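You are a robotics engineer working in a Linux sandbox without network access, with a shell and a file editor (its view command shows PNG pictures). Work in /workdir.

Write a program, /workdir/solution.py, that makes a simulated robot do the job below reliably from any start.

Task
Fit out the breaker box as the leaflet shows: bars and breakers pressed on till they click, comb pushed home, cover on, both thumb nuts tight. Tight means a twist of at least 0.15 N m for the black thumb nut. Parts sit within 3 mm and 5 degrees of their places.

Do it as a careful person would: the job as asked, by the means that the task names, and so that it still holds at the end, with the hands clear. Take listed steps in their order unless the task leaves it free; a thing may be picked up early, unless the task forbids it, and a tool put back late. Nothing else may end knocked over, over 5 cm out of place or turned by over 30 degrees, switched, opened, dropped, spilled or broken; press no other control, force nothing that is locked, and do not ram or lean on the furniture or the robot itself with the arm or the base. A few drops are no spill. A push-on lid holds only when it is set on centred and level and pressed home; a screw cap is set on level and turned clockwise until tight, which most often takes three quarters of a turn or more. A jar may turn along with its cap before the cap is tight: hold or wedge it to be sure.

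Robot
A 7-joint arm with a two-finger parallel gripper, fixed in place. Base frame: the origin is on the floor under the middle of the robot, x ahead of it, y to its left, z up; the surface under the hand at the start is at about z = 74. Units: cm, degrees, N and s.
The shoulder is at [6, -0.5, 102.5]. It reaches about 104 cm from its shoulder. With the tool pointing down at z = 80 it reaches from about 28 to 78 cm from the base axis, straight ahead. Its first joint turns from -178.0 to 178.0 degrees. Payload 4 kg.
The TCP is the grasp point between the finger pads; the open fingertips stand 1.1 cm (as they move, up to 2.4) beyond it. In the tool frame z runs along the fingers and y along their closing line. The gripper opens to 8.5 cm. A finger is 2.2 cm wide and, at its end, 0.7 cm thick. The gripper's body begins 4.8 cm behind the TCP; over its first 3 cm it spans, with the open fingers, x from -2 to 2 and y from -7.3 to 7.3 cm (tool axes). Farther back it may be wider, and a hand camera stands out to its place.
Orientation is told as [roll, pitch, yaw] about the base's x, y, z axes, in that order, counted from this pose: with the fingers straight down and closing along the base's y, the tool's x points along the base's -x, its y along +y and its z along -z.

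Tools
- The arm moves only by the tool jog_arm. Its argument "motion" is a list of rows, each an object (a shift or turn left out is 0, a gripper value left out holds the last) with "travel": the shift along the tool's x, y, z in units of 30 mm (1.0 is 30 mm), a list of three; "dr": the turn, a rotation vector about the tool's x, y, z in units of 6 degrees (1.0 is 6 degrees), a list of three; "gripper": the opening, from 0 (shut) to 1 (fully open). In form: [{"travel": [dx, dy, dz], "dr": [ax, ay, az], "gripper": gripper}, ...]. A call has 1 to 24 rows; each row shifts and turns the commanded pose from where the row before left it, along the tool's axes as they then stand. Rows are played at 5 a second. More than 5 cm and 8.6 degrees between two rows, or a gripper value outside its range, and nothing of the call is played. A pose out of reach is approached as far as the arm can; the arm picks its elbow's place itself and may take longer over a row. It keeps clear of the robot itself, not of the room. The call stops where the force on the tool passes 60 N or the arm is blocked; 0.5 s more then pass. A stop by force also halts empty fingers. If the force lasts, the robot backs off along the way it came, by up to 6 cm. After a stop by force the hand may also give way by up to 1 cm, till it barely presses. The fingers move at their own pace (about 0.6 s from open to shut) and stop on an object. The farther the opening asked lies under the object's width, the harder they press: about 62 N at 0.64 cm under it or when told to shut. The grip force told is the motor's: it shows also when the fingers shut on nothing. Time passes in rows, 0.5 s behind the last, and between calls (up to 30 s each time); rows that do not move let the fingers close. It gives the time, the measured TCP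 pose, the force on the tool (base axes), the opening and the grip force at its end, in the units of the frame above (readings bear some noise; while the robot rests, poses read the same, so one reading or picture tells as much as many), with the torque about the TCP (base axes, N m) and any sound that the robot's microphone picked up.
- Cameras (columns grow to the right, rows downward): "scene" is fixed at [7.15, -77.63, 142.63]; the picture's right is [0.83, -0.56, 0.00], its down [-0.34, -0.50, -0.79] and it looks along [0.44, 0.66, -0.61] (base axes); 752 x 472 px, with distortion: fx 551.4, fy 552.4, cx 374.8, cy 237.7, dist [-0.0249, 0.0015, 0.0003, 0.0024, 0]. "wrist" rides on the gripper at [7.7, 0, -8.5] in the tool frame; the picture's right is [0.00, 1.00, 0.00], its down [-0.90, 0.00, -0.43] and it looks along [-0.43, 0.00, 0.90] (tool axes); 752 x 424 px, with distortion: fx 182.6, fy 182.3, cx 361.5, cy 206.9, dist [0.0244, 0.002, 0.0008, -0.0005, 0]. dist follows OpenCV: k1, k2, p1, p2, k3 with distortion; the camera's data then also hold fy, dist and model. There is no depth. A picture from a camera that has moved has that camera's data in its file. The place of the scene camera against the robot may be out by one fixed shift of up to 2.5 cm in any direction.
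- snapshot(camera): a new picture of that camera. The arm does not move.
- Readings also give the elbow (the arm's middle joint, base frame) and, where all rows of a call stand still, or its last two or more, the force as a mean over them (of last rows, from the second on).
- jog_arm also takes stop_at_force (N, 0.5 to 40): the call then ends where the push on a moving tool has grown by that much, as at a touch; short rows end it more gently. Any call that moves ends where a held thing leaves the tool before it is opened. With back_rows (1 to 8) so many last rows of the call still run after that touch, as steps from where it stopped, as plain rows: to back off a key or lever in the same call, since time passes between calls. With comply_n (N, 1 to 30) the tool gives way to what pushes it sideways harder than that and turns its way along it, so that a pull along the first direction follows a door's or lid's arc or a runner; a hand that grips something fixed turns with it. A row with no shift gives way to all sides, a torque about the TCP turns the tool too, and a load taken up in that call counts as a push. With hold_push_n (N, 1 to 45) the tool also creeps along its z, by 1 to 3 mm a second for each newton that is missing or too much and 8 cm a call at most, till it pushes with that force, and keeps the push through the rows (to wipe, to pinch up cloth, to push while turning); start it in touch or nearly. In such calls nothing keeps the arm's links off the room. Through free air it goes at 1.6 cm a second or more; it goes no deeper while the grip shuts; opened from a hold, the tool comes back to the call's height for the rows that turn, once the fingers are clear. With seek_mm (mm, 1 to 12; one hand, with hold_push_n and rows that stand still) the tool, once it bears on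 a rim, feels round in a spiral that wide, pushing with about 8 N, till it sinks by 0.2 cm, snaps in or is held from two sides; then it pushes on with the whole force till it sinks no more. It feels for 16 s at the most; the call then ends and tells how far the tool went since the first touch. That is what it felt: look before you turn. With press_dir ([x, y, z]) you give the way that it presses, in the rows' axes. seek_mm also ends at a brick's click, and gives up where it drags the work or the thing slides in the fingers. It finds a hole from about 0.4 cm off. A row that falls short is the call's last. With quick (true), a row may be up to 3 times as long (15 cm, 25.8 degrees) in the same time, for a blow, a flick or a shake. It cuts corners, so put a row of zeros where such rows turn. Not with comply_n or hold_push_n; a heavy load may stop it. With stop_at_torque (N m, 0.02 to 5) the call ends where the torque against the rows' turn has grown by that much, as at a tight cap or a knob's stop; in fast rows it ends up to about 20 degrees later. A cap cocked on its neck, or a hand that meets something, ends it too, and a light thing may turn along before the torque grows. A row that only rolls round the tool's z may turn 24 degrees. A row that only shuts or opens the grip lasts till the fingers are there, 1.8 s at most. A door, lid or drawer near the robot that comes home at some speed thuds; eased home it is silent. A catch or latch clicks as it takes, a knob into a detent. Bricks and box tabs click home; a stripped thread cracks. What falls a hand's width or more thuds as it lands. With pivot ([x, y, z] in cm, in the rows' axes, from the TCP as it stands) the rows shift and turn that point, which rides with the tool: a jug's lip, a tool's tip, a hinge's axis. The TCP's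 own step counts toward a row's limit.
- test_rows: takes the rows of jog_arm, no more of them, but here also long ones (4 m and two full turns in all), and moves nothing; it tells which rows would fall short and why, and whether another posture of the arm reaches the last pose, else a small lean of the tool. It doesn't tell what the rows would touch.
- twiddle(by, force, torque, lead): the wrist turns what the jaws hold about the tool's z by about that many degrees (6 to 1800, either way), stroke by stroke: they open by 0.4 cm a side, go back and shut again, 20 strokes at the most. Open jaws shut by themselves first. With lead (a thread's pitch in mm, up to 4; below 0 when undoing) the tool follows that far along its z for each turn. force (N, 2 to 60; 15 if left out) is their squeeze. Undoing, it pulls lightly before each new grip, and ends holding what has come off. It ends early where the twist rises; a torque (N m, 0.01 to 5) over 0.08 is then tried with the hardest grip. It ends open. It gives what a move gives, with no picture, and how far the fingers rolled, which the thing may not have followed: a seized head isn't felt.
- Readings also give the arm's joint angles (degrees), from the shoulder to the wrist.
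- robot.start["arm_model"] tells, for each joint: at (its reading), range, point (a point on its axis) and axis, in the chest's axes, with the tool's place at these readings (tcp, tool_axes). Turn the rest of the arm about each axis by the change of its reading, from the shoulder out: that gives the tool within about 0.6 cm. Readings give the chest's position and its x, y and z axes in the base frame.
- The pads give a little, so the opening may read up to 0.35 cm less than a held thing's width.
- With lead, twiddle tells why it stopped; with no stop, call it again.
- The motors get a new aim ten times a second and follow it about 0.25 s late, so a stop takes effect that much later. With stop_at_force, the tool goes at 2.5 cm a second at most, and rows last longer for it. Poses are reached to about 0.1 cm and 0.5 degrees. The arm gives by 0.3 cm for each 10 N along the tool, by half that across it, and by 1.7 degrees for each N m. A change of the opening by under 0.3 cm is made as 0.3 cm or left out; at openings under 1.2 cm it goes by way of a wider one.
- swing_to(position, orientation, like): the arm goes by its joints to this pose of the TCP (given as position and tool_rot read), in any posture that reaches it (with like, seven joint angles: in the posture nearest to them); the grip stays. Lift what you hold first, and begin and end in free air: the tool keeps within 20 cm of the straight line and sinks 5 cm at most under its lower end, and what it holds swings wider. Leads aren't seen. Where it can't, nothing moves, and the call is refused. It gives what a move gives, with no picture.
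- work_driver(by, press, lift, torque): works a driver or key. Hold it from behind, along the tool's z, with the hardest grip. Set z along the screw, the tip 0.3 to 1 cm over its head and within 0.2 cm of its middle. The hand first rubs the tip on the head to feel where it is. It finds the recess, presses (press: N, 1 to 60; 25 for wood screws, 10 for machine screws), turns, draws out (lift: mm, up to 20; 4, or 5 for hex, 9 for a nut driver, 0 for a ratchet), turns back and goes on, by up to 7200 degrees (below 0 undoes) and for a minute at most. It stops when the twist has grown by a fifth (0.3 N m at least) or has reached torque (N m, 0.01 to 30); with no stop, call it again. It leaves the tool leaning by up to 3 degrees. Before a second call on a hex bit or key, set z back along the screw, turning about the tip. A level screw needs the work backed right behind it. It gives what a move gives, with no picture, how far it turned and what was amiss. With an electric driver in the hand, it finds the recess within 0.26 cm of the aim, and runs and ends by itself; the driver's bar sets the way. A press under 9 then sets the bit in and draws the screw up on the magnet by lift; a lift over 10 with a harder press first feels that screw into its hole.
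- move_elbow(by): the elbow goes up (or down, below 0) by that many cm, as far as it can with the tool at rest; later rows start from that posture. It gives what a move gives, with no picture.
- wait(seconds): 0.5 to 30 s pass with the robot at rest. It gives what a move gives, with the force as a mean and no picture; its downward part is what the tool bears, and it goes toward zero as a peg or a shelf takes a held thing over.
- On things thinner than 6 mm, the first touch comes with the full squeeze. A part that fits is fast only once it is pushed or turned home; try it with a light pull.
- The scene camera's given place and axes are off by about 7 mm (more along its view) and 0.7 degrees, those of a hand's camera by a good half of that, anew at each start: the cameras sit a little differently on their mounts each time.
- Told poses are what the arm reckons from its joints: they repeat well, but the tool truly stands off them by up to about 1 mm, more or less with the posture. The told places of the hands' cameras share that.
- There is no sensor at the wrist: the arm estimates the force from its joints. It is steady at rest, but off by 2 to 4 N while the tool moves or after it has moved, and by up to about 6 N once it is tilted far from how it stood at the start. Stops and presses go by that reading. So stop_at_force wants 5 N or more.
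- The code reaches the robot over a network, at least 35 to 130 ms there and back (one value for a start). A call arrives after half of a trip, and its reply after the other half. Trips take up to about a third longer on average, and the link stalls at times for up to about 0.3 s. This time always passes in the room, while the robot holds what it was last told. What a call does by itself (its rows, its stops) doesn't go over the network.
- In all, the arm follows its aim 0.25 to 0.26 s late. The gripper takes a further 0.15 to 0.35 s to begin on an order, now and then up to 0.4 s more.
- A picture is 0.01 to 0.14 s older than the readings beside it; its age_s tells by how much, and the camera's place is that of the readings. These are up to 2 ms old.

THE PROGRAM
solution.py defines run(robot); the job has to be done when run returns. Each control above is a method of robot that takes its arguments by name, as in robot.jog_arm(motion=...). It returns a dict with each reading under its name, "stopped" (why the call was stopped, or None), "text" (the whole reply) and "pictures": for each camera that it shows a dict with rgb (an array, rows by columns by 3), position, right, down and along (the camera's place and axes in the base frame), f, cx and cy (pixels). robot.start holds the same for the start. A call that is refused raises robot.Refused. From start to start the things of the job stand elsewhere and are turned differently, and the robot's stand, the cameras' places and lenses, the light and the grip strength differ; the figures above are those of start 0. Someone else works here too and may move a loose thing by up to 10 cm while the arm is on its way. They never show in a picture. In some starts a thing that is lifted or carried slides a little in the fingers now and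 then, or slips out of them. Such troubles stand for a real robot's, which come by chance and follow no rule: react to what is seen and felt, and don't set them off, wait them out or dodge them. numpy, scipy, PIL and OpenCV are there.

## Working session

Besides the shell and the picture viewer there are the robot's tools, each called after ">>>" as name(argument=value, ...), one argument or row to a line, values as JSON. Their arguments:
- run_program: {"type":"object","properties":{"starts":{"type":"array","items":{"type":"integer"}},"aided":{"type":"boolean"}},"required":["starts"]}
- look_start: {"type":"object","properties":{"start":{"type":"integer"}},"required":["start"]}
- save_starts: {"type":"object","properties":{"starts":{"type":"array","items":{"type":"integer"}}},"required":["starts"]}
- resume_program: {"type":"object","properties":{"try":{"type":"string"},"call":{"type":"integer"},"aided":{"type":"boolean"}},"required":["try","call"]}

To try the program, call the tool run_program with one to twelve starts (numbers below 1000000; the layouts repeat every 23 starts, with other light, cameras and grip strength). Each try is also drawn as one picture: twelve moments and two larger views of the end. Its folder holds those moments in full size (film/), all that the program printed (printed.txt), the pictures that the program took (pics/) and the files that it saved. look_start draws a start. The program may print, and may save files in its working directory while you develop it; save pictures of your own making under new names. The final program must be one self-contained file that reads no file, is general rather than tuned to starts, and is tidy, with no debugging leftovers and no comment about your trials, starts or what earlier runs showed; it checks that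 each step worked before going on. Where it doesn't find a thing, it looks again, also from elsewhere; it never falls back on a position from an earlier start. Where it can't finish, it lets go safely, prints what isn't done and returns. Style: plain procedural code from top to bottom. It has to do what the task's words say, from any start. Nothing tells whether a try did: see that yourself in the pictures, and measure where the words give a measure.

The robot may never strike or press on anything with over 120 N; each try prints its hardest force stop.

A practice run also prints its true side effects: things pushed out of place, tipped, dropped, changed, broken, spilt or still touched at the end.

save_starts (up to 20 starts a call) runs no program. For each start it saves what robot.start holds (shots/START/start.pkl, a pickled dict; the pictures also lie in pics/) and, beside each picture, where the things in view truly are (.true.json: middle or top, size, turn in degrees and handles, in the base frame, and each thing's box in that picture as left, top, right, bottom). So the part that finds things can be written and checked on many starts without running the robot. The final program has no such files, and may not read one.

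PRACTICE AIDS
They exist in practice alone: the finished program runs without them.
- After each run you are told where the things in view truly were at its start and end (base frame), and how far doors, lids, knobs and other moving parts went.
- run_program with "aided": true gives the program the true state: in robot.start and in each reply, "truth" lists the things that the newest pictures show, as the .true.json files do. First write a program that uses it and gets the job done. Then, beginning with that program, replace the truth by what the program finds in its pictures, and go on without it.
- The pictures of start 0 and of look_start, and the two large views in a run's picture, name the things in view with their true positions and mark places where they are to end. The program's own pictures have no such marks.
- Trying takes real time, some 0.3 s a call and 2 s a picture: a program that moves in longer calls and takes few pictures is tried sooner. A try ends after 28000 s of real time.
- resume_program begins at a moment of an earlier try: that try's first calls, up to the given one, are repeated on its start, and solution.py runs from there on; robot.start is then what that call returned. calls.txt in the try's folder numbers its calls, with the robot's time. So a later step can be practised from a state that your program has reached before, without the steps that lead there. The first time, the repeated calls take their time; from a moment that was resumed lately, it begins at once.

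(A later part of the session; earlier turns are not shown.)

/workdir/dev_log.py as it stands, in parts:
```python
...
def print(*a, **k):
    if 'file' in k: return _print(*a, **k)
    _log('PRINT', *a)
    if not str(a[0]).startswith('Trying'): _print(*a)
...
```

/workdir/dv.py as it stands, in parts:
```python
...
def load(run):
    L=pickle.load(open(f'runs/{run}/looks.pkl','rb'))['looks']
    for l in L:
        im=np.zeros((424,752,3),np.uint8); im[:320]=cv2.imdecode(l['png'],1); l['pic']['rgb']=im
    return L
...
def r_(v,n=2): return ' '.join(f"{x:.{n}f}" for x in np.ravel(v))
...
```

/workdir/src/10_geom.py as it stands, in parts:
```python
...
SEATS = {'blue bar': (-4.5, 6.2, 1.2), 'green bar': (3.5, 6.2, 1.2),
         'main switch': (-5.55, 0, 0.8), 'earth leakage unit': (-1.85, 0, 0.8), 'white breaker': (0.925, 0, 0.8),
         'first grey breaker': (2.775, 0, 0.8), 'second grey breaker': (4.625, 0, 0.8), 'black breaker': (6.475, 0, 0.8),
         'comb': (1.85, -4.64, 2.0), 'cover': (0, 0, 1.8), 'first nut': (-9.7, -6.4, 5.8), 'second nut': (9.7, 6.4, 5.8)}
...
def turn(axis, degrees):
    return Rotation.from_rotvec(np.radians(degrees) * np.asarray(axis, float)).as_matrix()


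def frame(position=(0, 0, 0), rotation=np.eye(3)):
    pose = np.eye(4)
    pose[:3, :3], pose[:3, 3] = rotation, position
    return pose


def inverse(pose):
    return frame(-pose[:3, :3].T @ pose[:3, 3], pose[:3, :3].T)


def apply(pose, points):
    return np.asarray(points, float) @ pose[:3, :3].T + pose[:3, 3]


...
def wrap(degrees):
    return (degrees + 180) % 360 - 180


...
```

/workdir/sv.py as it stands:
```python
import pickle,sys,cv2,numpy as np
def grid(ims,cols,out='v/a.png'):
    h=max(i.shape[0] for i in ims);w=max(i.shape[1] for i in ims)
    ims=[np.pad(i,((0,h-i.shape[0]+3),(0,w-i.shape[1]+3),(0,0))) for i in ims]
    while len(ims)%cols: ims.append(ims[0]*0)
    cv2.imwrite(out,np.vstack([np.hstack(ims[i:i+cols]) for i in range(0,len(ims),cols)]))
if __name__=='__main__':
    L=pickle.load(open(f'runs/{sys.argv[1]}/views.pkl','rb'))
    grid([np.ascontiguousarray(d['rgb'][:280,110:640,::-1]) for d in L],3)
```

```bash
cd /workdir; cat src/70_work.py
```

```text
# ---------------------------------------------------------------- taking and setting down

def approach(step):
    """Looks at a thing from close by and comes over it as planned; False if the plan no longer suits its place."""
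    name, poses = step['name'], world['poses']
    planned = poses[name]
    tool = planned @ step['pick']
    lean = unit(np.cross(-Z, tool[:3, 2])) * min(tilt_of(tool), 20)
    outlook = tool_pose(tool[:3, 3], roll_of(tool), lean)
    set_fingers(step['width'] + 1.2)
    travel(in_the_clear(outlook @ frame((tool[2, 3] - TRAVEL_Z - 2) * Z), bulk()))
    if not look(name) or not alike(planned, poses[name], 0.6, 6):
        return False
    travel(above(shifted(poses[name] @ step['pick'], 2.4 * way_out(tool)), bulk()))
    return True


def grip(step):
    """Grips a thing as planned; False if the plan no longer suits its place."""
    if not approach(step):
        return False
    name, poses = step['name'], world['poses']
    tool = poses[name] @ step['pick']
    if lower(tool, way=way_out(tool)) < 0.3:
        set_fingers(0)
        if abs(world['width'] - step['width']) < 0.4:
            sunk = step['tool'][:3, :3].T @ poses[name][2, :3] * (world['tcp'][2, 3] - tool[2, 3])
            world.update({'held': name, 'held width': world['width'], 'in hand': inverse(step['tool'] @ frame(sunk * [1, 0, 1]))})
            return True
    if name == 'cover' and world['width'] < 0.5:
        poses[name] = poses[name] @ frame(rotation=turn(Z, 180))
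    else:
        world['lost'].append(name)
        world['missed'].append(step['pick'])
    set_fingers(step['width'] + 1.2)
    raise Setback('the fingers missed the ' + name)


def release(spare):
    set_fingers(world['held width'] + spare)
    rise()


def put_down(place):
    name = world['held']
    travel(above(place @ inverse(world['in hand']), bulk()))
    if not look():
        raise Setback('a thing has moved')
    if lower(shifted(place, -0.1 * Z) @ inverse(world['in hand']), 5) > 1.25:
        world['blocked'].append(middle_of(name, place))
        raise Setback('the place for the ' + name + ' was not free')
    release(1.2)
    world['poses'][name], world['doubts'][name] = place, 0


def put_aside():
    """Sets what the hand holds down on a free piece of the table."""
    name, hold = world['held'], {'tool': inverse(world['in hand']), 'width': world['held width']}
    world['plans'] += 1
    maps = height_maps(name)
    places = free_places(name, RESTS[name], maps)
    tools = places @ hold['tool']
    costs = hold_costs(tools[:, None], [hold], maps, collision=50)[:, 0]
    costs += edge_costs(places) + 0.05 * np.linalg.norm(tools[:, :2, 3] - world['tcp'][:2, 3], axis=1)
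    for row in np.argsort(costs)[:15]:
        if np.isfinite(costs[row]) and within_reach(tools[row]):
            return put_down(places[row])
    raise Stuck('no room to set the ' + name + ' down')


def roll_comb(step):
    """Rolls a toppled comb over one of its edges with the fingertips."""
    if not approach(step):
        return
    pose, (point, edge, degrees) = world['poses']['comb'], step['roll']
    tool = pose @ step['tool']
    rolled = [pose @ frame(edge, turn(X, -share * degrees)) @ inverse(frame(edge)) for share in np.linspace(0, 1, 11)]
    path = [shifted(tool, apply(each, point) - apply(pose, point) - 0.15 * Z) for each in rolled[:8]]
    if lower(shifted(tool, 0.3 * Z)) < 0.3:
        ahead = unit((rolled[-1] - pose)[:3, 3] * [1, 1, 0])
        move(path + [shifted(path[-1], 0.8 * ahead + 0.4 * Z)], step=0.15)
    rise()
    world['lost'].append('comb')


def base_shift():
    """How far the base has to come toward the robot for the upright hand to reach all the seats."""
    points = apply(world['poses']['base'], [(x, y, 12) for x, y, _ in SEATS.values()])
    pulls = np.arange(0, 14, 0.25)
    spare = np.array([spare_reach(np.array([tool_pose(point - pull * X) for point in points])).min() for pull in pulls])
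    return 0 if spare[0] > 1.3 else pulls[np.minimum(spare, 2).argmax()]


def pull_base(distance):
    """Slides the base toward the robot by its rail or, first, takes a thing out of its way."""
    poses = world['poses']
    for name in [name for name in poses if name != 'base']:
        points = apply(poses[name], surface(MODELS[name], 1))[:, None] + np.linspace(0, distance + 0.4, 15)[:, None] * X
        if (np.abs(apply(inverse(poses['base']), points)[..., :2]) < (11.3, 8.3)).all(-1).any():
            step = plan(name, away_from='base')
            if not step:
                raise Stuck('the base is out of reach and the ' + name + ' is in its way')
            if grip(step):
                put_down(step['place'])
            return
    holds = grasps('base')
    tools = np.array([[shifted(poses['base'], -pull * X) @ hold['tool'] for hold in holds] for pull in (0, distance)])
    hold = holds[hold_costs(tools, holds, height_maps('base'), collision=50).sum(0).argmin()]
    if grip(dict(hold, name='base', pick=hold['tool'])):
        move([shifted(world['aim'], -distance * X)], stop_at_force=25)
        pose = poses['base']
        release(1.2)
        poses['base'] = resting('base', turn(Z, heading(pose[:3, 0])), *pose[:2, 3])


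# ---------------------------------------------------------------- mounting

def seat_tool(seat, offset):
    """The tool's pose that has the held part at an offset, in the base's axes, from its seat."""
    return world['poses']['base'] @ shifted(seat, offset) @ inverse(world['in hand'])


def line_up(seat, offset):
    """Brings the held part to an offset from its seat, looking at it and the base from above and from there."""
    for _ in range(4):
        travel(above(seat_tool(seat, offset), bulk()))
        if look('base'):
            move([above(seat_tool(seat, offset), bulk())])
            if lower(seat_tool(seat, offset)) > 0.4:
                raise Setback('something stands over the seat')
            if look('base'):
                move([seat_tool(seat, offset)])
                return
    raise Setback('the base keeps moving')


def rub(offsets):
    """Moves the tool by small offsets along the base's x and y and back, as it presses down lightly."""
    axes, start = world['poses']['base'][:3, :2], shifted(world['aim'], -0.25 * Z)
    move([start] + [shifted(start, axes @ offset) for offset in offsets] + [start], step=0.1)


def clicks():
    """How many parts have been heard to click home, less those heard to come out again."""
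    return world['sounds'].count('snap') - world['sounds'].count('pop')


def press_till_click(wanted):
    """Presses down by steps; a part that goes down without a click is then slid a little along its seat."""
    for goal in (18, 30, 40, 47, 52, 54):
        if clicks() < wanted and world['force'][2] < goal - 2:
            move([shifted(world['aim'], (world['force'][2] - goal) / 23 * Z)], step=0.25)
    move([shifted(world['aim'], max(world['force'][2] - 4, 0) / 23 * Z)], step=0.5)
    eased = world['aim']
    for slide in (0, -0.15, 0.15):
        if clicks() < wanted:
            move([shifted(eased, slide * world['poses']['base'][:3, 0])], step=0.1)
    return clicks() >= wanted


def press_on(name, seat):
    """Presses a bar or a breaker on till it clicks. A breaker goes down clear of its neighbour and of the comb's shelf."""
    bar = 'bar' in name
    lead_in = np.array([0, 0, 1.5] if bar else [0.35, 0.15, 1.7])
    misses = [(0, 0, 0), (0.25, 0, 0), (-0.25, 0, 0)] if bar else [(0.05, 0, 0), (0.1, 0.12, 0), (0.1, -0.12, 0), (0.25, 0.2, 0)]
    wanted = clicks() + 1
    line_up(seat, lead_in)
    for miss in np.array(misses):
        move([seat_tool(seat, lead_in + miss)], step=0.5)
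        if bar or lower(seat_tool(seat, lead_in + miss - 0.85 * Z)) < 0.2:
            move([seat_tool(seat, miss + 0.75 * Z)], step=0.2)
            if lower(seat_tool(seat, miss - 0.4 * Z), 6) < 0.85:
                if bar:
                    rub([(0.15, 0), (-0.15, 0)])
                if press_till_click(wanted):
                    return release(0.7)
        move([shifted(world['aim'], Z)], step=0.5)
    raise Setback('the ' + name + ' did not click')


def push_comb(seat):
    """Sets the comb on its shelf and pushes it home with the fingers' sides or, for lack of room, a finger's back."""
    poses = world['poses']
    line_up(seat, (0, -1.65, 0.9))
    if lower(seat_tool(seat, (0, -1.65, -0.3)), 5) > 1.1:
        raise Setback('the comb did not reach its shelf')
    release(0.7)
    poses['comb'] = poses['base'] @ shifted(seat, -1.65 * Y)
    holds = [{'width': width, 'face': face, 'tool': frame([1.85, -7.35 - face, 2.3 + fingertip(width)], turn(Z, yaw) @ DOWN)}
             for yaw, width, face in ((90, 4, 1.1), (270, 4, 1.1), (0, 0, 0.95), (180, 0, 0.95))]
    tools = np.array([[poses['base'] @ hold['tool'] for hold in holds]])
    hold = holds[(hold_costs(tools, holds, height_maps('comb'), collision=30)[0] + [0, 0, 12, 12]).argmin()]
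    set_fingers(hold['width'])
    off = np.eye(4)
    for force, allowed in ((9, 0.16), (12, 0.2), (16, 0.25), (19, 0.3)):
        start = poses['base'] @ hold['tool']
        travel(above(start, bulk()))
        if lower(start) < 0.3:
            move([poses['base'] @ shifted(hold['tool'], 2.7 * Y)], step=0.2, stop_at_force=force)
            front = apply(inverse(poses['base']), world['tcp'][:3, 3])[1] + hold['face']
            poses['comb'] = poses['base'] @ shifted(seat, min(front + 0.64 - seat[1, 3], 0) * Y)
            if abs(off[0, 3]) > 0.1:
                move([shifted(world['aim'], poses['base'][:3, :2] @ way) for way in ((0, 0.1), (-off[0, 3], 0.1))])
            move([shifted(world['aim'], -poses['base'][:3, 1])], step=1)
        rise()
        if not look('base', 'comb'):
            break
        off = inverse(poses['base'] @ seat) @ poses['comb']
        if abs(off[0, 3]) < allowed and off[1, 3] > -allowed and abs(heading(off[:3, 0])) < 2:
            return
    raise Setback('the comb did not go home')


def cover_height(x, y):
    """Touches the cover's top with the shut fingers; returns how far it is over its seat there."""
    yaw = heading((inverse(world['poses']['base']) @ world['aim'] @ frame(rotation=DOWN))[:3, 0])
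    tool = world['poses']['base'] @ frame([x, y, 5.5 + fingertip(0)], turn(Z, yaw) @ DOWN)
    travel(above(tool, bulk()))
    return lower(tool, 6) - 0.3


def set_cover(seat):
    """Lets the cover down over the breakers and studs, and rubs it home where it stands proud."""
    line_up(seat, (0, 0, 2.9))
    for x, y in ((0, 0), (0, -0.12), (0, 0.12), (0.2, 0), (-0.2, 0), (0.2, -0.2), (-0.2, -0.2), (0.2, 0.2), (-0.2, 0.2)):
        move([seat_tool(seat, (x, y, 2.5))], step=0.5)
        if lower(seat_tool(seat, (x, y, 0.45)), 6) < 0.3:
            break
        move([shifted(world['aim'], Z)], step=0.5)
    else:
        raise Setback('the cover did not go over the studs')
    release(0.4)
    world['poses']['cover'] = world['poses']['base'] @ seat
    set_fingers(0)
    for wide in (0.2, 0.3, 0.4):
        proud = False
        for y in (-5.5, 6.3):
            if cover_height(0, y) > 0.1:
                proud = True
                rub([(0, -wide), (wide, 0), (0, wide), (-wide, 0)])
            rise()
        if not proud:
            return
    print('The cover may stand a little proud.')


def tighten(spot, resisted=0):
    """Turns the nut over a spot, given in the base's frame, till it has resisted twice running; True if it did."""
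    for _ in range(10):
        position = apply(world['poses']['base'], [spot[0], spot[1], 6.4 + fingertip(2.48)])
        set_fingers(3.7)
        move([tool_pose(position, roll_of(world['aim']))], step=0.5)
        reply = world['robot'].twiddle(by=1080, lead=1, torque=0.3)
        take_readings(reply)
        world['aim'] = world['tcp']
        resisted = resisted + 1 if 'torque asked for' in str(reply['stopped']) else 0
        if resisted == 2 or 'nothing' in str(reply['stopped']):
            break
    set_fingers(3.7)
    rise()
    return resisted == 2


def screw_on(name, seat):
    """Lets a thumb nut down over its stud, feeling round for it where needed, and turns it till it is tight."""
    line_up(seat, (0, 0, 2.6))
    for x, y in ((0, 0), (0.15, 0.15), (-0.15, -0.15), (0.15, -0.15), (-0.15, 0.15)):
        move([seat_tool(seat, (x, y, 2.6))], step=0.5)
        goal = seat_tool(seat, (x, y, 0.3))
        if lower(goal, 5) > 1.05 and lower(goal, 7) > 1.05:
            move([world['aim']], hold_push_n=8, seek_mm=5)
            world['aim'] = world['tcp']
        if world['tcp'][2, 3] < goal[2, 3] + 1.05:
            break
        move([shifted(world['aim'], 0.5 * Z)], step=0.5)
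    else:
        raise Setback('the ' + name + ' did not go on its stud')
    world['nuts'][name] = apply(inverse(world['poses']['base']), world['poses'][name][:3, 3])
    if not tighten(world['nuts'][name]):
        raise Stuck('the ' + name + ' does not get tight')


def check_nut(name):
    """Tries a nut again, since the cover may have settled under the other one."""
    for _ in range(3):
        tool = tool_pose(apply(world['poses']['base'], np.r_[world['nuts'][name][:2], 6.4 + fingertip(2.48)]))
        travel(above(tool, bulk()))
        if look('base') and lower(tool) < 0.3 and tighten(world['nuts'][name], 1):
            return
    raise Stuck('the ' + name + ' could not be checked')


def fit_part(name):
    """Takes a part, by way of the table where it must be turned or taken anew, and mounts it."""
    world['part'] = name
    for _ in range(16):
        try:
            rise()
            search()
            if world['held']:
                put_aside()
            if base_shift() and len(SOLIDS['base']) == len(MODELS['base']):
                pull_base(base_shift())
                continue
            step = plan_with_room(name)
            if 'roll' in step:
                roll_comb(step)
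                continue
            if not grip(step):
                continue
            if step['seat'] is None:
                put_down(step['place'])
                continue
            if name == 'comb':
                push_comb(step['seat'])
            elif name == 'cover':
                set_cover(step['seat'])
            elif 'nut' in name:
                screw_on(name, step['seat'])
            else:
                press_on(name, step['seat'])
            SOLIDS['base'] = np.vstack([SOLIDS['base'], MODELS[name] + np.r_[np.repeat(SEATS[name], 2), 0, 0]])
            del world['poses'][name]
            return
        except Setback as setback:
            print('Trying again:', setback)
    raise Stuck('too many setbacks with the ' + name)


def start_up(robot):
    SOLIDS.update(MODELS)
    joints = np.array(robot.start['arm_model']['point'] + [robot.start['arm_model']['tcp']])
    world.clear()
    world.update({'robot': robot, 'held': None, 'sounds': '', 'poses': {}, 'lost': [], 'doubts': {}, 'missed': [], 'nuts': {}, 'plans': 0,
                  'blocked': [], 'part': None,
                  'mount': np.eye(4), 'table colour': np.full(3, 130.0), 'front': 36, 'foot': 84, 'middle stand': 0,
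                  'links': np.linalg.norm(np.diff(joints[1::2], axis=0), axis=1),
                  'shoulder': np.array([joints[0, 0], 0, robot.start['chest position'][2] + joints[1, 2]])})
    take_readings(robot.start)
    world['aim'] = world['tcp']


def let_go():
    """Leaves the hand empty and clear of the things."""
    world['lost'].clear()
    if world['held']:
        try:
            rise()
            put_aside()
        except (Stuck, Setback):
            move([shifted(world['aim'], (TABLE_Z + 1.5 - world['aim'][2, 3]) * Z)], stop_at_force=6)
            release(0.7)
    travel(in_the_clear(tool_pose(world['tcp'][:3, 3] * [1, 1, 0] + (TABLE_Z + 25) * Z), bulk()))


def run(robot):
    start_up(robot)
    to_do = list(SEATS)
    try:
        survey()
        while to_do:
            fit_part(to_do[0])
            del to_do[0]
        check_nut('first nut')
    except (Stuck, Setback, robot.Refused) as reason:
        print('Stopped:', reason)
        print('Not done:', ', '.join(to_do))
    try:
        let_go()
    except (Stuck, Setback, robot.Refused) as reason:
        print('The hand is not clear:', reason)
```

```bash
cd /workdir; cat dev_log.py; cut -c1-220 runs/036_start53/log.txt | sed -n 1,75p
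```

```text
# ======== development logging (never part of the final file)
import pickle as _pk, time as _time, traceback as _tb
_L = open('log.txt', 'w'); _J = open('joints.txt', 'w'); _S = {'calls': 0, 't': 0, 'pics': 0, 'looks': [], 'truth': [], 'states': {}}
def _log(*a): print(f"{_S['calls']:4d} {_S['t']:5.0f}", *a, file=_L, flush=True)
def _r(v, n=2): return ' '.join(f"{x:.{n}f}" for x in np.ravel(v))
def _six(p): return _r(p[:3, 3]) + ' /' + _r(twist(p[:3, :3]), 1)
def _dropping(kw):
    n = world['held']; rng = _S.setdefault('rng', np.random.default_rng(int(abs(world['joints']).sum() * 10) + _DROP))
    if not n or n == 'base' or n in _S.setdefault('dropped', set()) or 'travel' not in kw['motion'][0]: return False
    left = _S.setdefault('left', {}); left.setdefault(n, rng.uniform(0.5, 7.5)); rows = kw['motion']
    for i, r in enumerate(rows):
        dt = max(0.2, 3 * np.linalg.norm(r['travel']) / 2.5 * ('stop_at_force' in kw))
        if left[n] < dt:
            g = min(1.0, (world['width'] + 1.0) / 8.5)
            if dt > 0.3: kw['motion'] = rows[:i] + [dict(r, travel=[x * left[n] / dt for x in r['travel']], dr=[0, 0, 0]), {'gripper': g}]
            else: kw['motion'] = rows[:i] + [dict(q, gripper=g) for q in rows[i:i + 3]]
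            _S['dropped'].add(n); return True
        left[n] -= dt
    return False
class _Robot:
    def __init__(s, r): s.r = r; s.start = r.start; s.Refused = r.Refused
    def __getattr__(s, k):
        def call(**kw):
            if _DROP and k == 'jog_arm' and _dropping(kw): 
                rep = s.r.jog_arm(**kw); _S['calls'] += 2; _log('DROP', world['held'], rep['position'], 'row', len(kw['motion']), 'slow' if 'stop_at_force' in kw else '')
                rep = s.r.jog_arm(motion=[{'gripper': 0.0}]); _S['calls'] += 1; s.r.wait(seconds=1); rep['grip_width'] = 0.0; _S['calls'] -= 0
                return rep
            if _DROP and k == 'twiddle': return dict(s.r.wait(seconds=0.5), stopped='torque asked for')
            rep = getattr(s.r, k)(**kw); _S['calls'] += 1; _S['t'] = rep.get('time_s', _S['t'])
            if 'joint angles' in rep: _print(_S['calls'], k, len(kw.get('motion', [])), _S['t'], rep['position'], rep['tool_rot'], rep['joint angles'], rep['force'], rep['grip_width'], file=_J, flush=True)
            if k == 'snapshot': _S['pics'] += 1; _S['truth'] = rep.get('truth', []); _S['pic'] = rep['pictures']['wrist']
            if k == 'twiddle': _log('twiddle', kw, rep['stopped'], rep.get('fingers rolled'), rep.get('strokes'), rep['position'], rep['tool_rot'], rep['ft_torque'])
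            if kw.get('seek_mm'): _log('seek', rep['position'], rep['force'], rep['text'][-330:].replace('\n', ' | '))
            if k == 'test_rows' and 'would fall short' in rep: _log('short', len(kw['motion']), str(rep['would fall short'])[:150])
            if k == 'jog_arm' and (rep['stopped'] and 'changed by as much' not in rep['stopped'] or any('out of reach' in q for q in rep)): _log('STOP', rep['stopped'], [(q, rep[q]) for q in rep if 'out of reach' in q], rep['position'], rep['joint angles'], rep['force'])
            if rep.get('heard'): _log('heard', rep['heard'], 'F', rep['force'])
            return rep
        return call
_TN = {'base': 'base', 'cover': 'cover', 'comb': 'comb', 'blue bar': 'blue', 'green bar': 'green', 'main switch': 'red', 'earth leakage unit': 'leak', 'white breaker': 'white', 'black breaker': 'black b'}
def _true(name, pose):
    key = _TN.get(name) or ('nut' if 'nut' in name else 'grey'); c = middle_of(name, pose) if name != 'base' else apply(pose, [0, 0, 3.8])
    ts = [t for t in _S['truth'] if key in t['name']]
    if not ts: return ''
    t = min(ts, key=lambda t: np.linalg.norm(c - t['centre']))
    return f"err[{_r(c - t['centre'])}" + (f" {wrap(2 * (heading(pose[:3, 0]) - t['yaw'])) / 2:.0f}" if 'nut' not in name and abs(pose[2, 0]) < .5 else '') + ']'
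def _wrap(name, after, before=None):
    f = globals()[name]
    def g(*a, **k):
        b = before(*a, **k) if before else None
        out = f(*a, **k); after(out, b, *a, **k); return out
    globals()[name] = g
def _state(): return {k: (dict(v) if isinstance(v, dict) else list(v) if isinstance(v, list) else v) for k, v in world.items() if k != 'robot'}
def _view_after(view, b):
    _S['looks'].append(dict(world=_state(), base=SOLIDS['base'], pic={k: v for k, v in _S['pic'].items() if k != 'rgb'}, png=cv2.imencode('.webp', _S['pic']['rgb'][:320], [cv2.IMWRITE_WEBP_QUALITY, 101])[1], truth=_S['truth'], call=_S['calls'], asked=_S.pop('asked', None))); _S['view'] = view
_wrap('take_view', _view_after)
def _look_before(*names): _S['asked'] = names; return len(_S['looks'])
def _look_after(ok, i, *names):
    old = _S['looks'][i]['world']; out = []
    if ok:
        for n in ([old['held']] if old['held'] else []) + list(names):
            d = inverse(old['tcp']) @ world['poses'][n] @ inverse(old['poses'][n]) @ old['tcp']; p = inverse(old['poses'][n]) @ world['poses'][n]
            q, e = support(n, world['poses'][n], [_S['view']]); out.append(f"{n}{'*' if n == old['held'] else ''} q{q:.2f}/{e} d[{_six(p)}] {_true(n, world['poses'][n])}")
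    _log(f'look#{i}', ok, ' | '.join(out))
_wrap('look', _look_after, _look_before)
_wrap('find', lambda out, b, name, *a: _log('find', name, f'q{out[0]:.2f}', _r(middle_of(name, out[1]), 1) + ' up ' + _r(out[1][2, :3], 0) + f' yaw {heading(out[1][:3, 0]):.0f}' if out[1] is not None else ''))
def _fallen_after(out, b, name, *a):
    if out[1] is None: return _log('fallen', name, 'none')
    _log('fallen', name, f'q{out[0]:.2f}', _r(middle_of(name, out[1]), 1), 'up', _r(out[1][2, :3], 1))
_wrap('find_fallen', _fallen_after)
def _scan_after(out, b, ys, height):
    if not world['plans']: return
    for n in world['lost']:
        key = _TN.get(n) or ('nut' if 'nut' in n else 'grey'); known = [middle_of(m, p) for m, p in world['poses'].items()] + [apply(world['poses']['base'], SEATS[m]) + middle_of(m, np.eye(4)) for m in SEATS if 'base' in world['poses'] and m not in world['poses'] and m not in world['lost']]
        ts = {tuple(t['centre']): t['tilt'] for l in _S['looks'][-len(out):] for t in l['truth'] if key in t['name'] and min(np.linalg.norm(c - t['centre']) for c in known) > 0.6}
        _log(f"scan#{len(_S['looks']) - len(out)}:{len(out)} truth", n, ts, 'in base', [_r(apply(inverse(world['poses']['base']), c), 1) for c in ts if 'base' in world['poses']])
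_wrap('scan', _scan_after)
_wrap('search', lambda *a: None, lambda: world['lost'] and _log('SEARCH', world['lost']))
_wrap('unwind', lambda *a: _log('unwind', world['joints']))
_wrap('survey', lambda *a: _log('survey', _r([world['front'], world['foot']], 1), 'mount', _six(world['mount'])))
_wrap('lower', lambda out, b, pose, force=7, way=0: _log(f'lower {out:.2f} F', _r(world['force'], 0), 'xy', _r((world['tcp'] - pose)[:2, 3])))
_wrap('rub', lambda *a: _log('rub z', _r(world['tcp'][2, 3] - a[1]), 'F', _r(world['force'], 0)), lambda o: world['tcp'][2, 3])
_wrap('press_till_click', lambda out, b, w: _log('press', out, 'sank', _r(b - world['tcp'][2, 3]), 'F', _r(world['force'], 0), 'at', _six(inverse(world['poses']['base']) @ world['poses'][world['held']]) if world['held'] else ''), lambda w: world['tcp'][2, 3])
_wrap('set_fingers', lambda out, b, w: w == 0 and _log('shut', world['width']))
def _grip_before(s):
    a = world['poses'][s['name']] @ s['pick']; b = s['place'] @ s['tool'] if 'place' in s else a
    _log(f"GRIP {s['name']} w{s['width']:.1f} at {_r(a[:3, 3], 0)} t{tilt_of(a):.0f} r{roll_of(a):.0f} > {'seat' if s.get('seat') is not None else _r(b[:3, 3], 0)} t{tilt_of(b):.0f} r{roll_of(b):.0f}")
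_wrap('approach', lambda *a: None, _grip_before)
_wrap('roll_comb', lambda out, b, s: _log('rolled', s['roll'], 'F', _r(world['force'], 0), 'up', _r(world['poses']['comb'][2, :3], 1)))
def _part_before(name): _S['states'][name] = (_S['calls'], _state(), SOLIDS['base']); _log('=====', name)
_wrap('fit_part', lambda *a: None, _part_before)
_print = print
def print(*a, **k):
    if 'file' in k: return _print(*a, **k)
    _log('PRINT', *a)
    if not str(a[0]).startswith('Trying'): _print(*a)
_run = run
def run(robot):
    global survey, SEATS
    t0 = _time.time()
    try:
        if _RESUME:
            def survey():
                world.update(_RESUME[1]); SOLIDS['base'] = _RESUME[2]; _S['calls'] = _RESUME[0]
            part = fit_part
            globals()['fit_part'] = lambda name: part(name) if name in world['poses'] else None
        if _DROP:
            part3 = fit_part
            def tolerant(name):
                try: part3(name)
                except Stuck as e:
                    _log('GAVE UP', name, e)
                    for m in world['lost'] + [name] * (not world['held']): world['poses'].pop(m, None)
                    _S.setdefault('gone', set()).update(world['lost']); world['lost'] = []
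                    if 'base' not in world['poses']: raise
            globals()['fit_part'] = lambda name: tolerant(name) if name in world['poses'] else None
            globals()['check_nut'] = lambda name: None
        if _UNTIL:
            part2 = fit_part; names = list(SEATS)
            globals()['fit_part'] = lambda name: part2(name) if names.index(name) <= names.index(_UNTIL) else None
        _run(_Robot(robot))
    except Exception:
        _log(_tb.format_exc()); _print(_tb.format_exc()[-400:])
    finally:
        _log('END real', round(_time.time() - t0), 'cpu', round(_time.process_time()))
        _pk.dump({'looks': _S['looks'], 'states': _S['states']}, open('looks.pkl', 'wb'))
   2     9 unwind [40.5 26.3  6.4 69.6 -2.8 84.1 -1.4]
  11    19 find base q0.86 60.8 0.9 77.8 up 0 -0 1 yaw 81
  24    39 SEARCH ['blue bar', 'green bar', 'main switch', 'earth leakage unit', 'white breaker', 'first grey breaker', 'second grey breaker', 'black breaker', 'comb', 'cover', 'first nut', 'second nut']
  45    64 find cover q0.82 63.6 -29.9 76.8 up -0 0 1 yaw -90
  45    64 find comb q0.77 67.7 34.6 74.8 up -0 0 1 yaw -97
  45    64 find main switch q0.80 68.4 18.3 77.6 up -0 -0 1 yaw -87
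  45    64 find earth leakage unit q0.83 68.5 25.2 77.6 up -0 -0 1 yaw -90
  45    64 find blue bar q0.86 62.1 50.8 74.7 up -0 1 0 yaw 114
  45    64 find green bar q0.84 61.1 41.6 74.7 up 0 1 0 yaw 167
  45    64 find first nut q0.75 51.2 -14.7 74.7 up -0 0 1 yaw -0
  45    64 find second nut q0.73 68.3 -15.5 74.7 up 0 0 1 yaw 0
  45    64 find white breaker q0.84 55.1 28.5 77.6 up -0 0 1 yaw -83
  45    64 find black breaker q0.75 55.8 23.9 77.6 up -0 -0 1 yaw -81
  45    64 find first grey breaker q0.70 59.4 34.1 77.6 up -0 -0 1 yaw -71
  45    64 find second grey breaker q0.76 57.1 18.3 77.6 up -0 -0 1 yaw -75
  45    64 survey 48.6 73.5 mount -0.16 0.14 0.09 /-0.1 0.0 -0.1
  47    64 GRIP comb w1.7 at 66 35 78 t0 r-35 > seat t0 r-35
  51    78 look#14 True comb q0.70/95 d[-0.04 0.03 0.00 /-0.0 -0.0 -0.3] err[0.01 0.18 -0.00 0]
  53    84 lower 0.01 F 0 -0 -0 xy -0.06 0.03
  55    91 rolled ((0, -0.34, 0), (0, -0.64, 1.6), 90) F -0 -1 -0 up 0.0 0.0 -1.0
  55    91 SEARCH ['comb']
  64    98 scan#15:3 truth comb {(67.5, 34.4, 75.0): 90} in base ['34.0 -1.7 1.0']
  64    98 find comb q0.78 67.6 34.6 75.0 up -0 1 0 yaw -101
  64    98 fallen comb q0.78 67.6 34.6 75.0 up -0.0 1.0 0.0
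  66    98 GRIP comb w1.7 at 69 34 78 t0 r142 > seat t0 r142
  71   117 look#18 True comb q0.82/105 d[0.07 -0.00 -0.03 /-0.0 -0.1 -0.0] err[0.08 0.14 0.04 -1]
  73   122 lower -0.07 F -0 -2 0 xy 0.04 -0.04
  75   129 STOP None [('out of reach, approached as far as the arm can', 'row 3 (row 3: joint 4 at its end (1 is at the shoulder); short by 1.7 cm and 0.0 degrees)')] [70.98, 33.73, 80.78] [27.4, 82.2, -8.7, 1.7, 9.0, 95
  75   129 rolled ((0, 0.64, 0.3), (0, -0.64, 0), 90) F 1 -0 -0 up -0.0 1.0 0.0
  76   132 STOP None [('out of reach, approached as far as the arm can', 'row 3 (row 3: joint 4 at its end (1 is at the shoulder); short by 1.7 cm and 0.0 degrees)')] [70.81, 33.55, 83.98] [27.4, 79.4, 1.7, 1.9, -1.5, 97
  76   132 SEARCH ['comb']
  87   145 scan#19:3 truth comb {(69.6, 42.9, 75.0): 90} in base ['42.7 -2.4 1.0']
  87   145 find comb q0.76 69.6 43.1 75.0 up 0 1 -0 yaw -101
  87   145 fallen comb q0.77 69.6 43.1 75.0 up 0.0 1.0 -0.0
  89   145 GRIP comb w1.6 at 69 40 77 t20 r49 > 54 43 77 t20 r37
  93   160 look#22 True comb q0.86/62 d[-0.00 -0.00 -0.02 /0.0 -0.0 -0.0] err[0.06 0.18 0.04 0]
  95   167 lower 0.04 F -0 -1 0 xy 0.03 -0.03
  96   168 shut 1.6
 100   173 look#23 True comb* q0.94/66 d[-0.00 0.00 0.06 /0.0 0.2 0.0] err[-0.04 0.22 0.00 0]
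 101   178 lower 0.10 F -0 -0 2 xy 0.02 0.01
 105   181 GRIP comb w1.7 at 57 46 78 t0 r-54 > seat t0 r-54
 109   186 look#24 True comb q0.93/104 d[0.03 -0.00 -0.06 /0.0 -0.1 0.0] err[-0.00 0.16 0.04 -0]
 111   192 lower 0.06 F -0 -2 1 xy -0.01 -0.03
 113   199 rolled ((0, 0.64, 0.3), (0, -0.64, 0), 90) F -1 -1 -1 up 0.0 1.0 -0.0
 113   199 SEARCH ['comb']
 122   206 scan#25:3 truth comb {(56.9, 45.3, 74.8): 0} in base ['43.1 10.5 0.8']
 122   206 find comb q0.81 57.0 45.4 74.8 up -0 -0 1 yaw -105
 122   206 fallen comb q0.81 57.0 45.4 74.8 up -0.0 0.0 1.0
 124   206 SEARCH ['comb']
 133   221 scan#28:3 truth comb {(56.9, 45.3, 74.8): 0} in base ['43.1 10.5 0.8']
 133   221 find comb q0.79 57.0 45.4 74.8 up -0 -0 1 yaw -105
 133   221 fallen comb q0.79 57.0 45.4 74.7 up 0.0 0.0 1.0
 133   221 READY comb -0.0 -0.0 1.0 err[0.10 0.14 -0.00 -0]
 135   221 GRIP first nut w2.5 at 51 -13 77 t45 r-75 > 52 -15 77 t45 r-119
 139   236 look#31 True first nut q0.80/20 d[0.01 -0.03 -0.00 /0.0 0.0 -0.0] err[0.01 0.08 0.00]
 141   242 lower 0.08 F -2 -1 0 xy -0.01 -0.07
 142   243 shut 2.48
 146   250 look#32 True first nut* q0.49/20 d[0.01 -0.03 -0.03 /0.0 0.0 -0.0] err[0.03 -0.09 0.01]
 147   255 lower 0.07 F -0 -0 1 xy 0.02 -0.02
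 151   258 GRIP first nut w2.5 at 55 -13 77 t35 r58 > 58 -13 76 t55 r-63
 156   268 look#33 True first nut q0.75/25 d[0.21 0.00 -0.24 /-0.0 -1.5 0.0] err[-0.25 -0.13 0.08]
 158   274 lower -0.02 F -1 -0 1 xy -0.01 -0.04
 159   276 shut 2.48
 163   283 look#34 True first nut* q0.81/24 d[0.02 -0.04 0.06 /0.0 0.0 0.0] err[0.01 0.08 -0.23]
 164   288 lower -0.02 F -1 -1 1 xy -0.01 -0.05
 168   291 SEARCH ['first nut']
 177   300 scan#35:3 truth first nut {(58.1, -14.1, 74.7): 180} in base ['-15.3 0.1 0.7']
 177   300 find first nut q0.67 58.2 -13.9 74.7 up 0 0 1 yaw 0
 177   300 fallen first nut q0.74 58.1 -13.9 74.7 up -0.0 0.0 -1.0
 177   300 READY first nut -0.0 0.0 -1.0 err[0.03 0.16 0.00]
 179   300 GRIP first nut w2.5 at 56 -14 77 t46 r35 > 52 -50 77 t45 r-91
 183   313 look#38 True first nut q0.80/15 d[0.04 0.03 -0.00 /0.0 0.0 -0.0] err[0.02 0.11 0.00]
 185   320 lower -0.05 F -1 -0 0 xy -0.03 -0.02
 186   322 shut 0.0
 187   323 SETBACK the fingers missed the first nut
```

```bash
cd /workdir; cat chk.py; sed -n '/===== comb/,$p' runs/032_start47/log.txt | cut -c1-330; python chk.py 032
```

```text
from dv import *
import re
for run in sorted(glob.glob(f'runs/{sys.argv[1]}_*')):
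    L=pickle.load(open(run+'/looks.pkl','rb'))['looks']; T={}
    for l in L:
        b=[t for t in l['truth'] if 'base' in t['name']]
        if not b: continue
        B=frame(np.array(b[0]['centre'])-3.8*Z,turn(Z,b[0]['yaw']))
        for t in l['truth']:
            for k,n in TN.items():
                if k in t['name'] and n in('comb','blue bar','green bar','cover'): T[n]=(apply(inverse(B),t['centre'])-SEATS[n]-middle_of(n,np.eye(4)),wrap(2*(t['yaw']-b[0]['yaw']))/2,t['tilt'])
    tw=[re.findall(r'\[([^\]]*)\]',l)[-1].split(',')[-1]+('T' if 'torque asked' in l else '') for l in open(run+'/log.txt') if ' twiddle ' in l]
    print(run[9:],' | '.join(f"{n[:3]} {r_(v[0])} {v[1]:.0f}" for n,v in sorted(T.items())),''.join('T' if 'T' in x else '.' for x in tw))
 350   564 ===== comb
 352   564 GRIP comb w1.3 at 74 29 77 t13 r66 > seat t0 r100
 357   572 look#47 True comb q0.44/105 d[0.02 -0.21 0.00 /0.0 -0.0 0.2] err[-0.15 0.01 -0.00 0]
 359   579 lower -0.04 F -2 -2 0 xy -0.09 0.09
 360   580 shut 1.37
 364   586 look#48 True comb* q0.86/44 d[0.15 0.04 0.00 /-0.0 0.0 0.0] err[0.09 -0.13 -0.03 -0] | base q0.76/726 d[0.01 0.03 -0.00 /0.0 0.0 -0.0] err[0.02 -0.05 0.01 -0]
 366   593 lower -0.06 F -1 -2 0 xy 0.03 -0.01
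 368   594 look#49 True comb* q0.91/59 d[0.05 -0.04 0.00 /-0.0 0.0 0.0] err[0.02 -0.13 -0.05 -0] | base q0.74/687 d[0.00 -0.01 0.00 /-0.0 0.0 0.1] err[0.02 -0.05 0.01 -0]
 370   599 lower 0.29 F 0 -1 1 xy 0.07 0.01
 375   610 lower 0.04 F -1 -1 -1 xy -0.08 -0.02
 380   617 look#50 True base q0.82/958 d[0.02 0.02 0.00 /0.0 -0.0 -0.1] err[0.03 -0.08 0.01 -0] | comb q0.94/39 d[-0.03 0.04 -0.00 /0.0 -0.0 -0.2] err[0.05 -0.07 0.01 -0]
 380   617 ===== cover
 382   617 GRIP cover w1.4 at 61 -46 81 t8 r-44 > seat t8 r97
 386   627 look#51 True cover q0.87/393 d[-0.04 -0.07 0.00 /-0.0 0.0 0.2] err[0.02 -0.09 0.06 -0]
 388   632 lower 0.01 F 0 -1 -0 xy -0.02 0.05
 389   633 shut 1.4
 393   641 look#52 True cover* q0.79/415 d[0.15 0.02 -0.02 /0.1 -0.2 -0.1] err[0.01 0.00 0.02 -0] | base q0.87/246 d[-0.04 -0.02 0.00 /-0.0 -0.0 -0.1] err[0.01 -0.04 0.01 -0]
 395   647 lower -0.01 F -1 -0 -3 xy 0.04 0.02
 397   648 look#53 True cover* q0.85/412 d[0.04 -0.00 -0.00 /-0.0 -0.0 0.0] err[0.05 -0.04 0.04 -0] | base q0.67/192 d[-0.00 0.02 -0.00 /0.0 -0.0 -0.1] err[0.03 -0.03 0.01 -0]
 400   655 lower -0.05 F -2 -1 -0 xy -0.01 0.03
 403   659 shut 0.0
 405   663 lower 0.49 F -2 -0 0 xy -0.00 0.05
 406   666 rub z -0.02 F -1 -0 1
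 409   672 lower 0.34 F -2 -2 0 xy 0.02 0.01
 412   677 lower 0.49 F -1 -1 1 xy 0.01 -0.00
 413   682 rub z -0.17 F -1 1 1
 416   687 lower 0.32 F -1 0 1 xy -0.05 0.01
 419   692 lower 0.31 F -1 -0 0 xy -0.00 0.01
 422   697 lower 0.30 F -1 -0 1 xy 0.01 0.00
 423   698 ===== first nut
 425   698 GRIP first nut w2.5 at 68 -25 77 t0 r-100 > seat t0 r-1
 430   708 look#54 True first nut q0.69/24 d[0.02 0.02 0.00 /0.0 -0.0 0.0] err[0.05 0.01 -0.00]
 432   714 lower 0.10 F -1 -0 0 xy 0.04 0.04
 433   716 shut 2.44
 437   722 look#55 True first nut* q0.58/22 d[-0.05 -0.02 0.00 /0.0 -0.0 0.0] err[0.02 0.00 0.03] | base q0.72/608 d[0.11 -0.00 0.00 /-0.0 -0.0 0.2] err[0.01 -0.04 0.01 -0]
 439   728 lower -0.04 F 0 -1 -0 xy 0.01 -0.04
 441   729 look#56 True first nut* q0.70/24 d[-0.02 0.02 0.00 /0.0 -0.0 0.0] err[0.06 0.00 -0.03] | base q0.74/641 d[-0.01 0.01 0.00 /-0.0 -0.0 0.0] err[0.02 -0.03 0.01 -0]
 444   736 lower 0.29 F -2 -2 -1 xy -0.04 0.01
 447   800 twiddle {'by': 1080, 'lead': 1, 'torque': 0.3} None 910.0 6 [61.03, 0.73, 82.45] [0.8, -0.3, -10.3] [0.05, -0.36, -0.07]
 450   874 twiddle {'by': 1080, 'lead': 1, 'torque': 0.3} None 900.0 6 [61.02, 0.77, 82.51] [0.0, -0.1, -10.7] [0.08, -0.14, 0.0]
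 453   924 twiddle {'by': 1080, 'lead': 1, 'torque': 0.3} the twist at the wrist rose to the torque asked for 367.0 5 [61.03, 0.77, 82.59] [0.5, 0.2, 152.0] [0.1, -0.28, -0.1]
 456   937 twiddle {'by': 1080, 'lead': 1, 'torque': 0.3} the twist at the wrist rose to the torque asked for 0.0 2 [61.0, 0.79, 82.78] [0.0, -0.2, 151.5] [0.21, -0.14, -0.11]
 458   939 ===== second nut
 460   939 GRIP second nut w2.5 at 56 -11 77 t0 r11 > seat t0 r-76
 464   943 look#57 True second nut q0.66/23 d[-0.01 -0.02 0.00 /0.0 0.0 0.0] err[0.05 -0.10 -0.00]
 466   951 lower -0.01 F -0 -1 0 xy 0.06 -0.06
 467   952 shut 2.41
 471   958 look#58 True second nut* q0.84/23 d[-0.05 0.04 0.00 /-0.0 0.0 0.0] err[0.06 -0.04 -0.06] | base q0.66/343 d[-0.03 -0.05 0.00 /-0.0 -0.0 0.5] err[-0.03 -0.02 0.02 0]
 473   962 lower 0.01 F -1 -1 -0 xy 0.02 0.03
 475   963 look#59 True second nut* q0.84/23 d[0.05 -0.01 0.00 /0.0 0.0 -0.0] err[0.10 0.00 -0.01] | base q0.72/330 d[-0.01 -0.04 0.00 /-0.0 -0.0 0.1] err[-0.07 -0.01 0.02 0]
 478   968 lower 0.28 F -1 -1 0 xy 0.01 -0.06
 481  1031 twiddle {'by': 1080, 'lead': 1, 'torque': 0.3} None 810.0 6 [73.74, -18.63, 82.54] [-0.8, -0.2, 0.0] [0.03, -0.11, -0.03]
 484  1104 twiddle {'by': 1080, 'lead': 1, 'torque': 0.3} None 900.0 6 [73.76, -18.65, 82.65] [-0.5, -0.7, -0.6] [0.01, -0.17, -0.12]
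 487  1157 twiddle {'by': 1080, 'lead': 1, 'torque': 0.3} the twist at the wrist rose to the torque asked for 450.0 5 [73.82, -18.73, 82.75] [-0.3, -0.6, 128.9] [0.27, -0.25, -0.06]
 490  1170 twiddle {'by': 1080, 'lead': 1, 'torque': 0.3} the twist at the wrist rose to the torque asked for 0.0 2 [73.8, -18.69, 82.77] [0.0, -0.1, 128.2] [0.18, -0.34, -0.11]
 495  1176 look#60 True base q0.73/661 d[0.03 0.08 -0.00 /-0.0 -0.0 -0.5] err[0.01 -0.03 0.02 -0]
 496  1181 lower -0.01 F -1 -2 -0 xy -0.02 -0.03
 499  1195 twiddle {'by': 1080, 'lead': 1, 'torque': 0.3} the twist at the wrist rose to the torque asked for 1.0 2 [60.99, 0.8, 82.81] [0.2, -0.1, 174.6] [0.09, -0.23, -0.19]
 502  1198 END real 4368 cpu 109
start46 blu -0.04 -0.00 -0.06 0 | com 0.05 0.06 -0.00 0 | cov -0.10 -0.01 -0.05 0 | gre -0.03 0.06 -0.06 0 ..TT..TTT
start47 blu 0.00 -0.00 -0.06 0 | com -0.25 -0.56 -0.00 -3 | cov 0.00 -0.10 -0.05 0 | gre 0.00 -0.00 -0.06 0 ..TT..TTT
start48 blu 0.10 0.00 -0.06 0 | com -0.05 -0.06 -0.00 0 | cov 0.00 -0.10 -0.05 -1 | gre 0.10 -0.10 -0.06 0 ..TT..TTT
start49 blu -0.01 0.02 -0.06 0 | com 0.02 -0.03 -0.00 0 | cov 0.00 -0.10 -0.05 0 | gre -0.01 -0.04 -0.06 0 ..TT..TTT
start50 blu 0.01 -0.02 -0.06 0 | com 0.18 0.00 -0.00 0 | cov -0.10 0.00 -0.05 0 | gre 0.01 0.04 -0.06 0 ..TT..TTT
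start52 blu 0.02 -0.06 -0.06 0 | com 0.03 -0.06 -0.00 0 | cov 0.00 0.00 -0.05 0 | gre 0.03 -0.08 -0.06 -1 ..TT..TTT
start53 blu 0.08 -0.02 -0.06 0 | com 0.04 -0.02 -0.00 0 | cov -0.08 -0.11 -0.05 0 | gre 0.07 0.04 -0.06 0 ..TT..TTT
start57 blu -0.10 0.00 -0.06 0 | com 0.05 -0.06 -0.00 0 | cov -0.10 0.00 -0.05 0 | gre -0.10 0.00 -0.06 0 ..TT..TTT
start60 blu 0.00 0.00 -0.06 0 | com 0.05 0.04 -0.00 0 | cov -0.10 0.00 -0.05 0 | gre 0.00 0.00 -0.06 -1 ..TT..TTT
start62 blu 0.00 0.10 -0.06 0 | com 0.05 0.04 -0.00 0 | cov 0.00 0.00 -0.05 0 | gre 0.00 0.00 -0.06 0 ..TT..TTT
start63 blu 0.00 0.00 -0.06 0 | com -0.05 0.04 -0.00 0 | cov 0.00 0.00 -0.05 0 | gre 0.00 0.00 -0.06 0 ..TT..TTT
start66 blu 0.00 0.00 -0.06 0 | com -40.75 3.74 -2.00 -83 | cov 33.50 4.80 -1.85 5 | gre 0.00 0.00 -0.06 0 
```

```bash
cd /workdir; export OMP_NUM_THREADS=1 OPENBLAS_NUM_THREADS=1; cat > bj.py <<'E'
from dv import *
for run in sorted(glob.glob(f'runs/{sys.argv[1]}_*')):
    L=pickle.load(open(run+'/looks.pkl','rb'))['looks']; out=[]
    for l in L:
        b=[t for t in l['truth'] if 'base' in t['name']]; c=[t for t in l['truth'] if 'comb' in t['name']]
        w=l['world']
        if not b or 'cover' in w['poses'] or not w['plans']: continue
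        B=frame(np.array(b[0]['centre'])-3.8*Z,turn(Z,b[0]['yaw']))
        s=f"[{r_(b[0]['centre'][:2])} {b[0]['yaw']}"+(f" c {r_((apply(inverse(B),c[0]['centre'])-SEATS['comb'])[:2])} {wrap(2*(c[0]['yaw']-b[0]['yaw']))/2:.0f}" if c else '')+']'
        if not out or s!=out[-1][1]: out.append((l['call'],s))
    print(run[9:],' '.join(f'{a}{s}' for a,s in out))
E
python bj.py 032; awk '$1>=443 && $1<=458' runs/032_start47/joints.txt | cut -c1-200
```

```text
start46 512[57.60 -17.80 -94.0 c 0.05 0.36 0] 578[57.60 -17.80 -94.0 c 0.05 0.46 0]
start47 430[67.40 -9.00 -90.0 c -0.05 0.34 0] 464[67.40 -9.00 -90.0 c -0.25 -0.16 -3]
start48 392[53.50 1.00 -90.0 c -0.05 0.34 0]
start49 436[62.60 -10.00 -91.0 c 0.02 0.37 0]
start50 358[67.20 -8.40 -89.0 c 0.18 0.40 0]
start52 399[56.80 0.00 -87.0 c 0.03 0.34 0]
start53 457[60.50 0.90 81.0 c 0.04 0.38 0]
start57 474[68.30 0.40 -90.0 c -0.05 0.34 0] 509[68.30 0.40 -90.0 c 0.05 0.34 0]
start60 433[68.50 -4.00 -90.0 c 0.05 0.44 0]
start62 431[67.60 -8.90 -90.0 c 0.05 0.44 0]
start63 431[58.20 -5.60 -90.0 c -0.05 0.44 0]
start66 
443 jog_arm 1 733.8 [60.95, 0.76, 85.1] [0.0, 0.2, 179.6] [1.6, 42.8, 1.7, 80.6, -1.4, 56.4, 0.1] [0.4, -1.5, -0.4] 2.44
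444 jog_arm 5 735.9 [60.97, 0.75, 83.11] [0.0, -0.2, 179.9] [1.5, 44.6, 1.6, 81.1, -1.4, 54.5, 0.3] [-2.1, -2.3, -0.6] 2.41
445 jog_arm 1 736.9 [60.97, 0.75, 83.1] [0.0, -0.2, 179.9] [1.5, 44.6, 1.5, 81.1, -1.4, 54.5, 0.4] [-2.0, -2.2, -1.3] 3.67
446 jog_arm 1 737.7 [61.12, 0.69, 82.75] [0.0, -0.2, 179.9] [1.4, 45.1, 1.5, 80.9, -1.4, 54.2, 0.4] [-1.3, 0.1, -0.9] 3.67
447 twiddle 0 800.4 [61.03, 0.73, 82.45] [0.8, -0.3, -10.3] [25.1, 51.6, 46.6, 83.3, -40.9, 62.5, -160.5] [-2.0, -0.5, -1.2] 3.56
448 jog_arm 1 801.2 [61.03, 0.73, 82.45] [0.8, -0.3, -10.3] [25.1, 51.6, 46.6, 83.3, -40.9, 62.5, -160.5] [-2.0, -0.5, -1.2] 3.56
449 jog_arm 1 802.0 [61.02, 0.67, 82.78] [0.1, -0.1, -10.3] [25.6, 51.6, 47.2, 82.9, -40.2, 63.1, -161.2] [-1.0, 0.0, -1.8] 3.56
450 twiddle 0 874.0 [61.02, 0.77, 82.51] [0.0, -0.1, -10.7] [25.5, 51.7, 46.7, 82.9, -40.0, 62.7, -161.9] [-0.9, -1.0, -1.2] 3.56
451 jog_arm 1 874.8 [61.02, 0.77, 82.51] [0.0, -0.1, -10.7] [25.5, 51.7, 46.7, 82.9, -40.0, 62.7, -161.9] [-0.9, -1.0, -1.2] 3.56
452 jog_arm 1 875.6 [60.91, 0.75, 82.75] [0.1, -0.1, -10.7] [25.6, 51.4, 46.8, 83.0, -39.8, 62.8, -161.9] [-1.1, -0.2, -1.6] 3.56
453 twiddle 0 923.7 [61.03, 0.77, 82.59] [0.5, 0.2, 152.0] [4.7, 45.0, 6.5, 81.6, -5.1, 53.8, -25.0] [-1.7, -0.9, -1.1] 3.56
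454 jog_arm 1 924.5 [61.03, 0.77, 82.59] [0.5, 0.2, 152.0] [4.7, 45.0, 6.5, 81.6, -5.1, 53.8, -25.0] [-1.7, -0.8, -1.0] 3.56
455 jog_arm 1 925.3 [60.93, 0.72, 82.82] [0.2, -0.2, 152.0] [4.2, 44.8, 6.2, 81.4, -5.4, 54.3, -24.6] [-2.3, -0.7, -0.2] 3.56
456 twiddle 0 936.8 [61.0, 0.79, 82.78] [0.0, -0.2, 151.5] [4.2, 44.9, 6.3, 81.4, -5.6, 54.3, -24.9] [-0.3, -1.4, -2.4] 3.56
457 jog_arm 1 937.6 [61.0, 0.79, 82.78] [0.0, -0.2, 151.5] [4.2, 44.9, 6.3, 81.4, -5.6, 54.3, -24.9] [-0.4, -1.4, -2.4] 3.56
458 jog_arm 2 938.6 [61.01, 0.79, 85.6] [0.0, -0.2, 151.5] [4.3, 42.7, 6.6, 79.8, -5.3, 58.0, -25.2] [-1.2, -0.7, -2.7] 3.56
```

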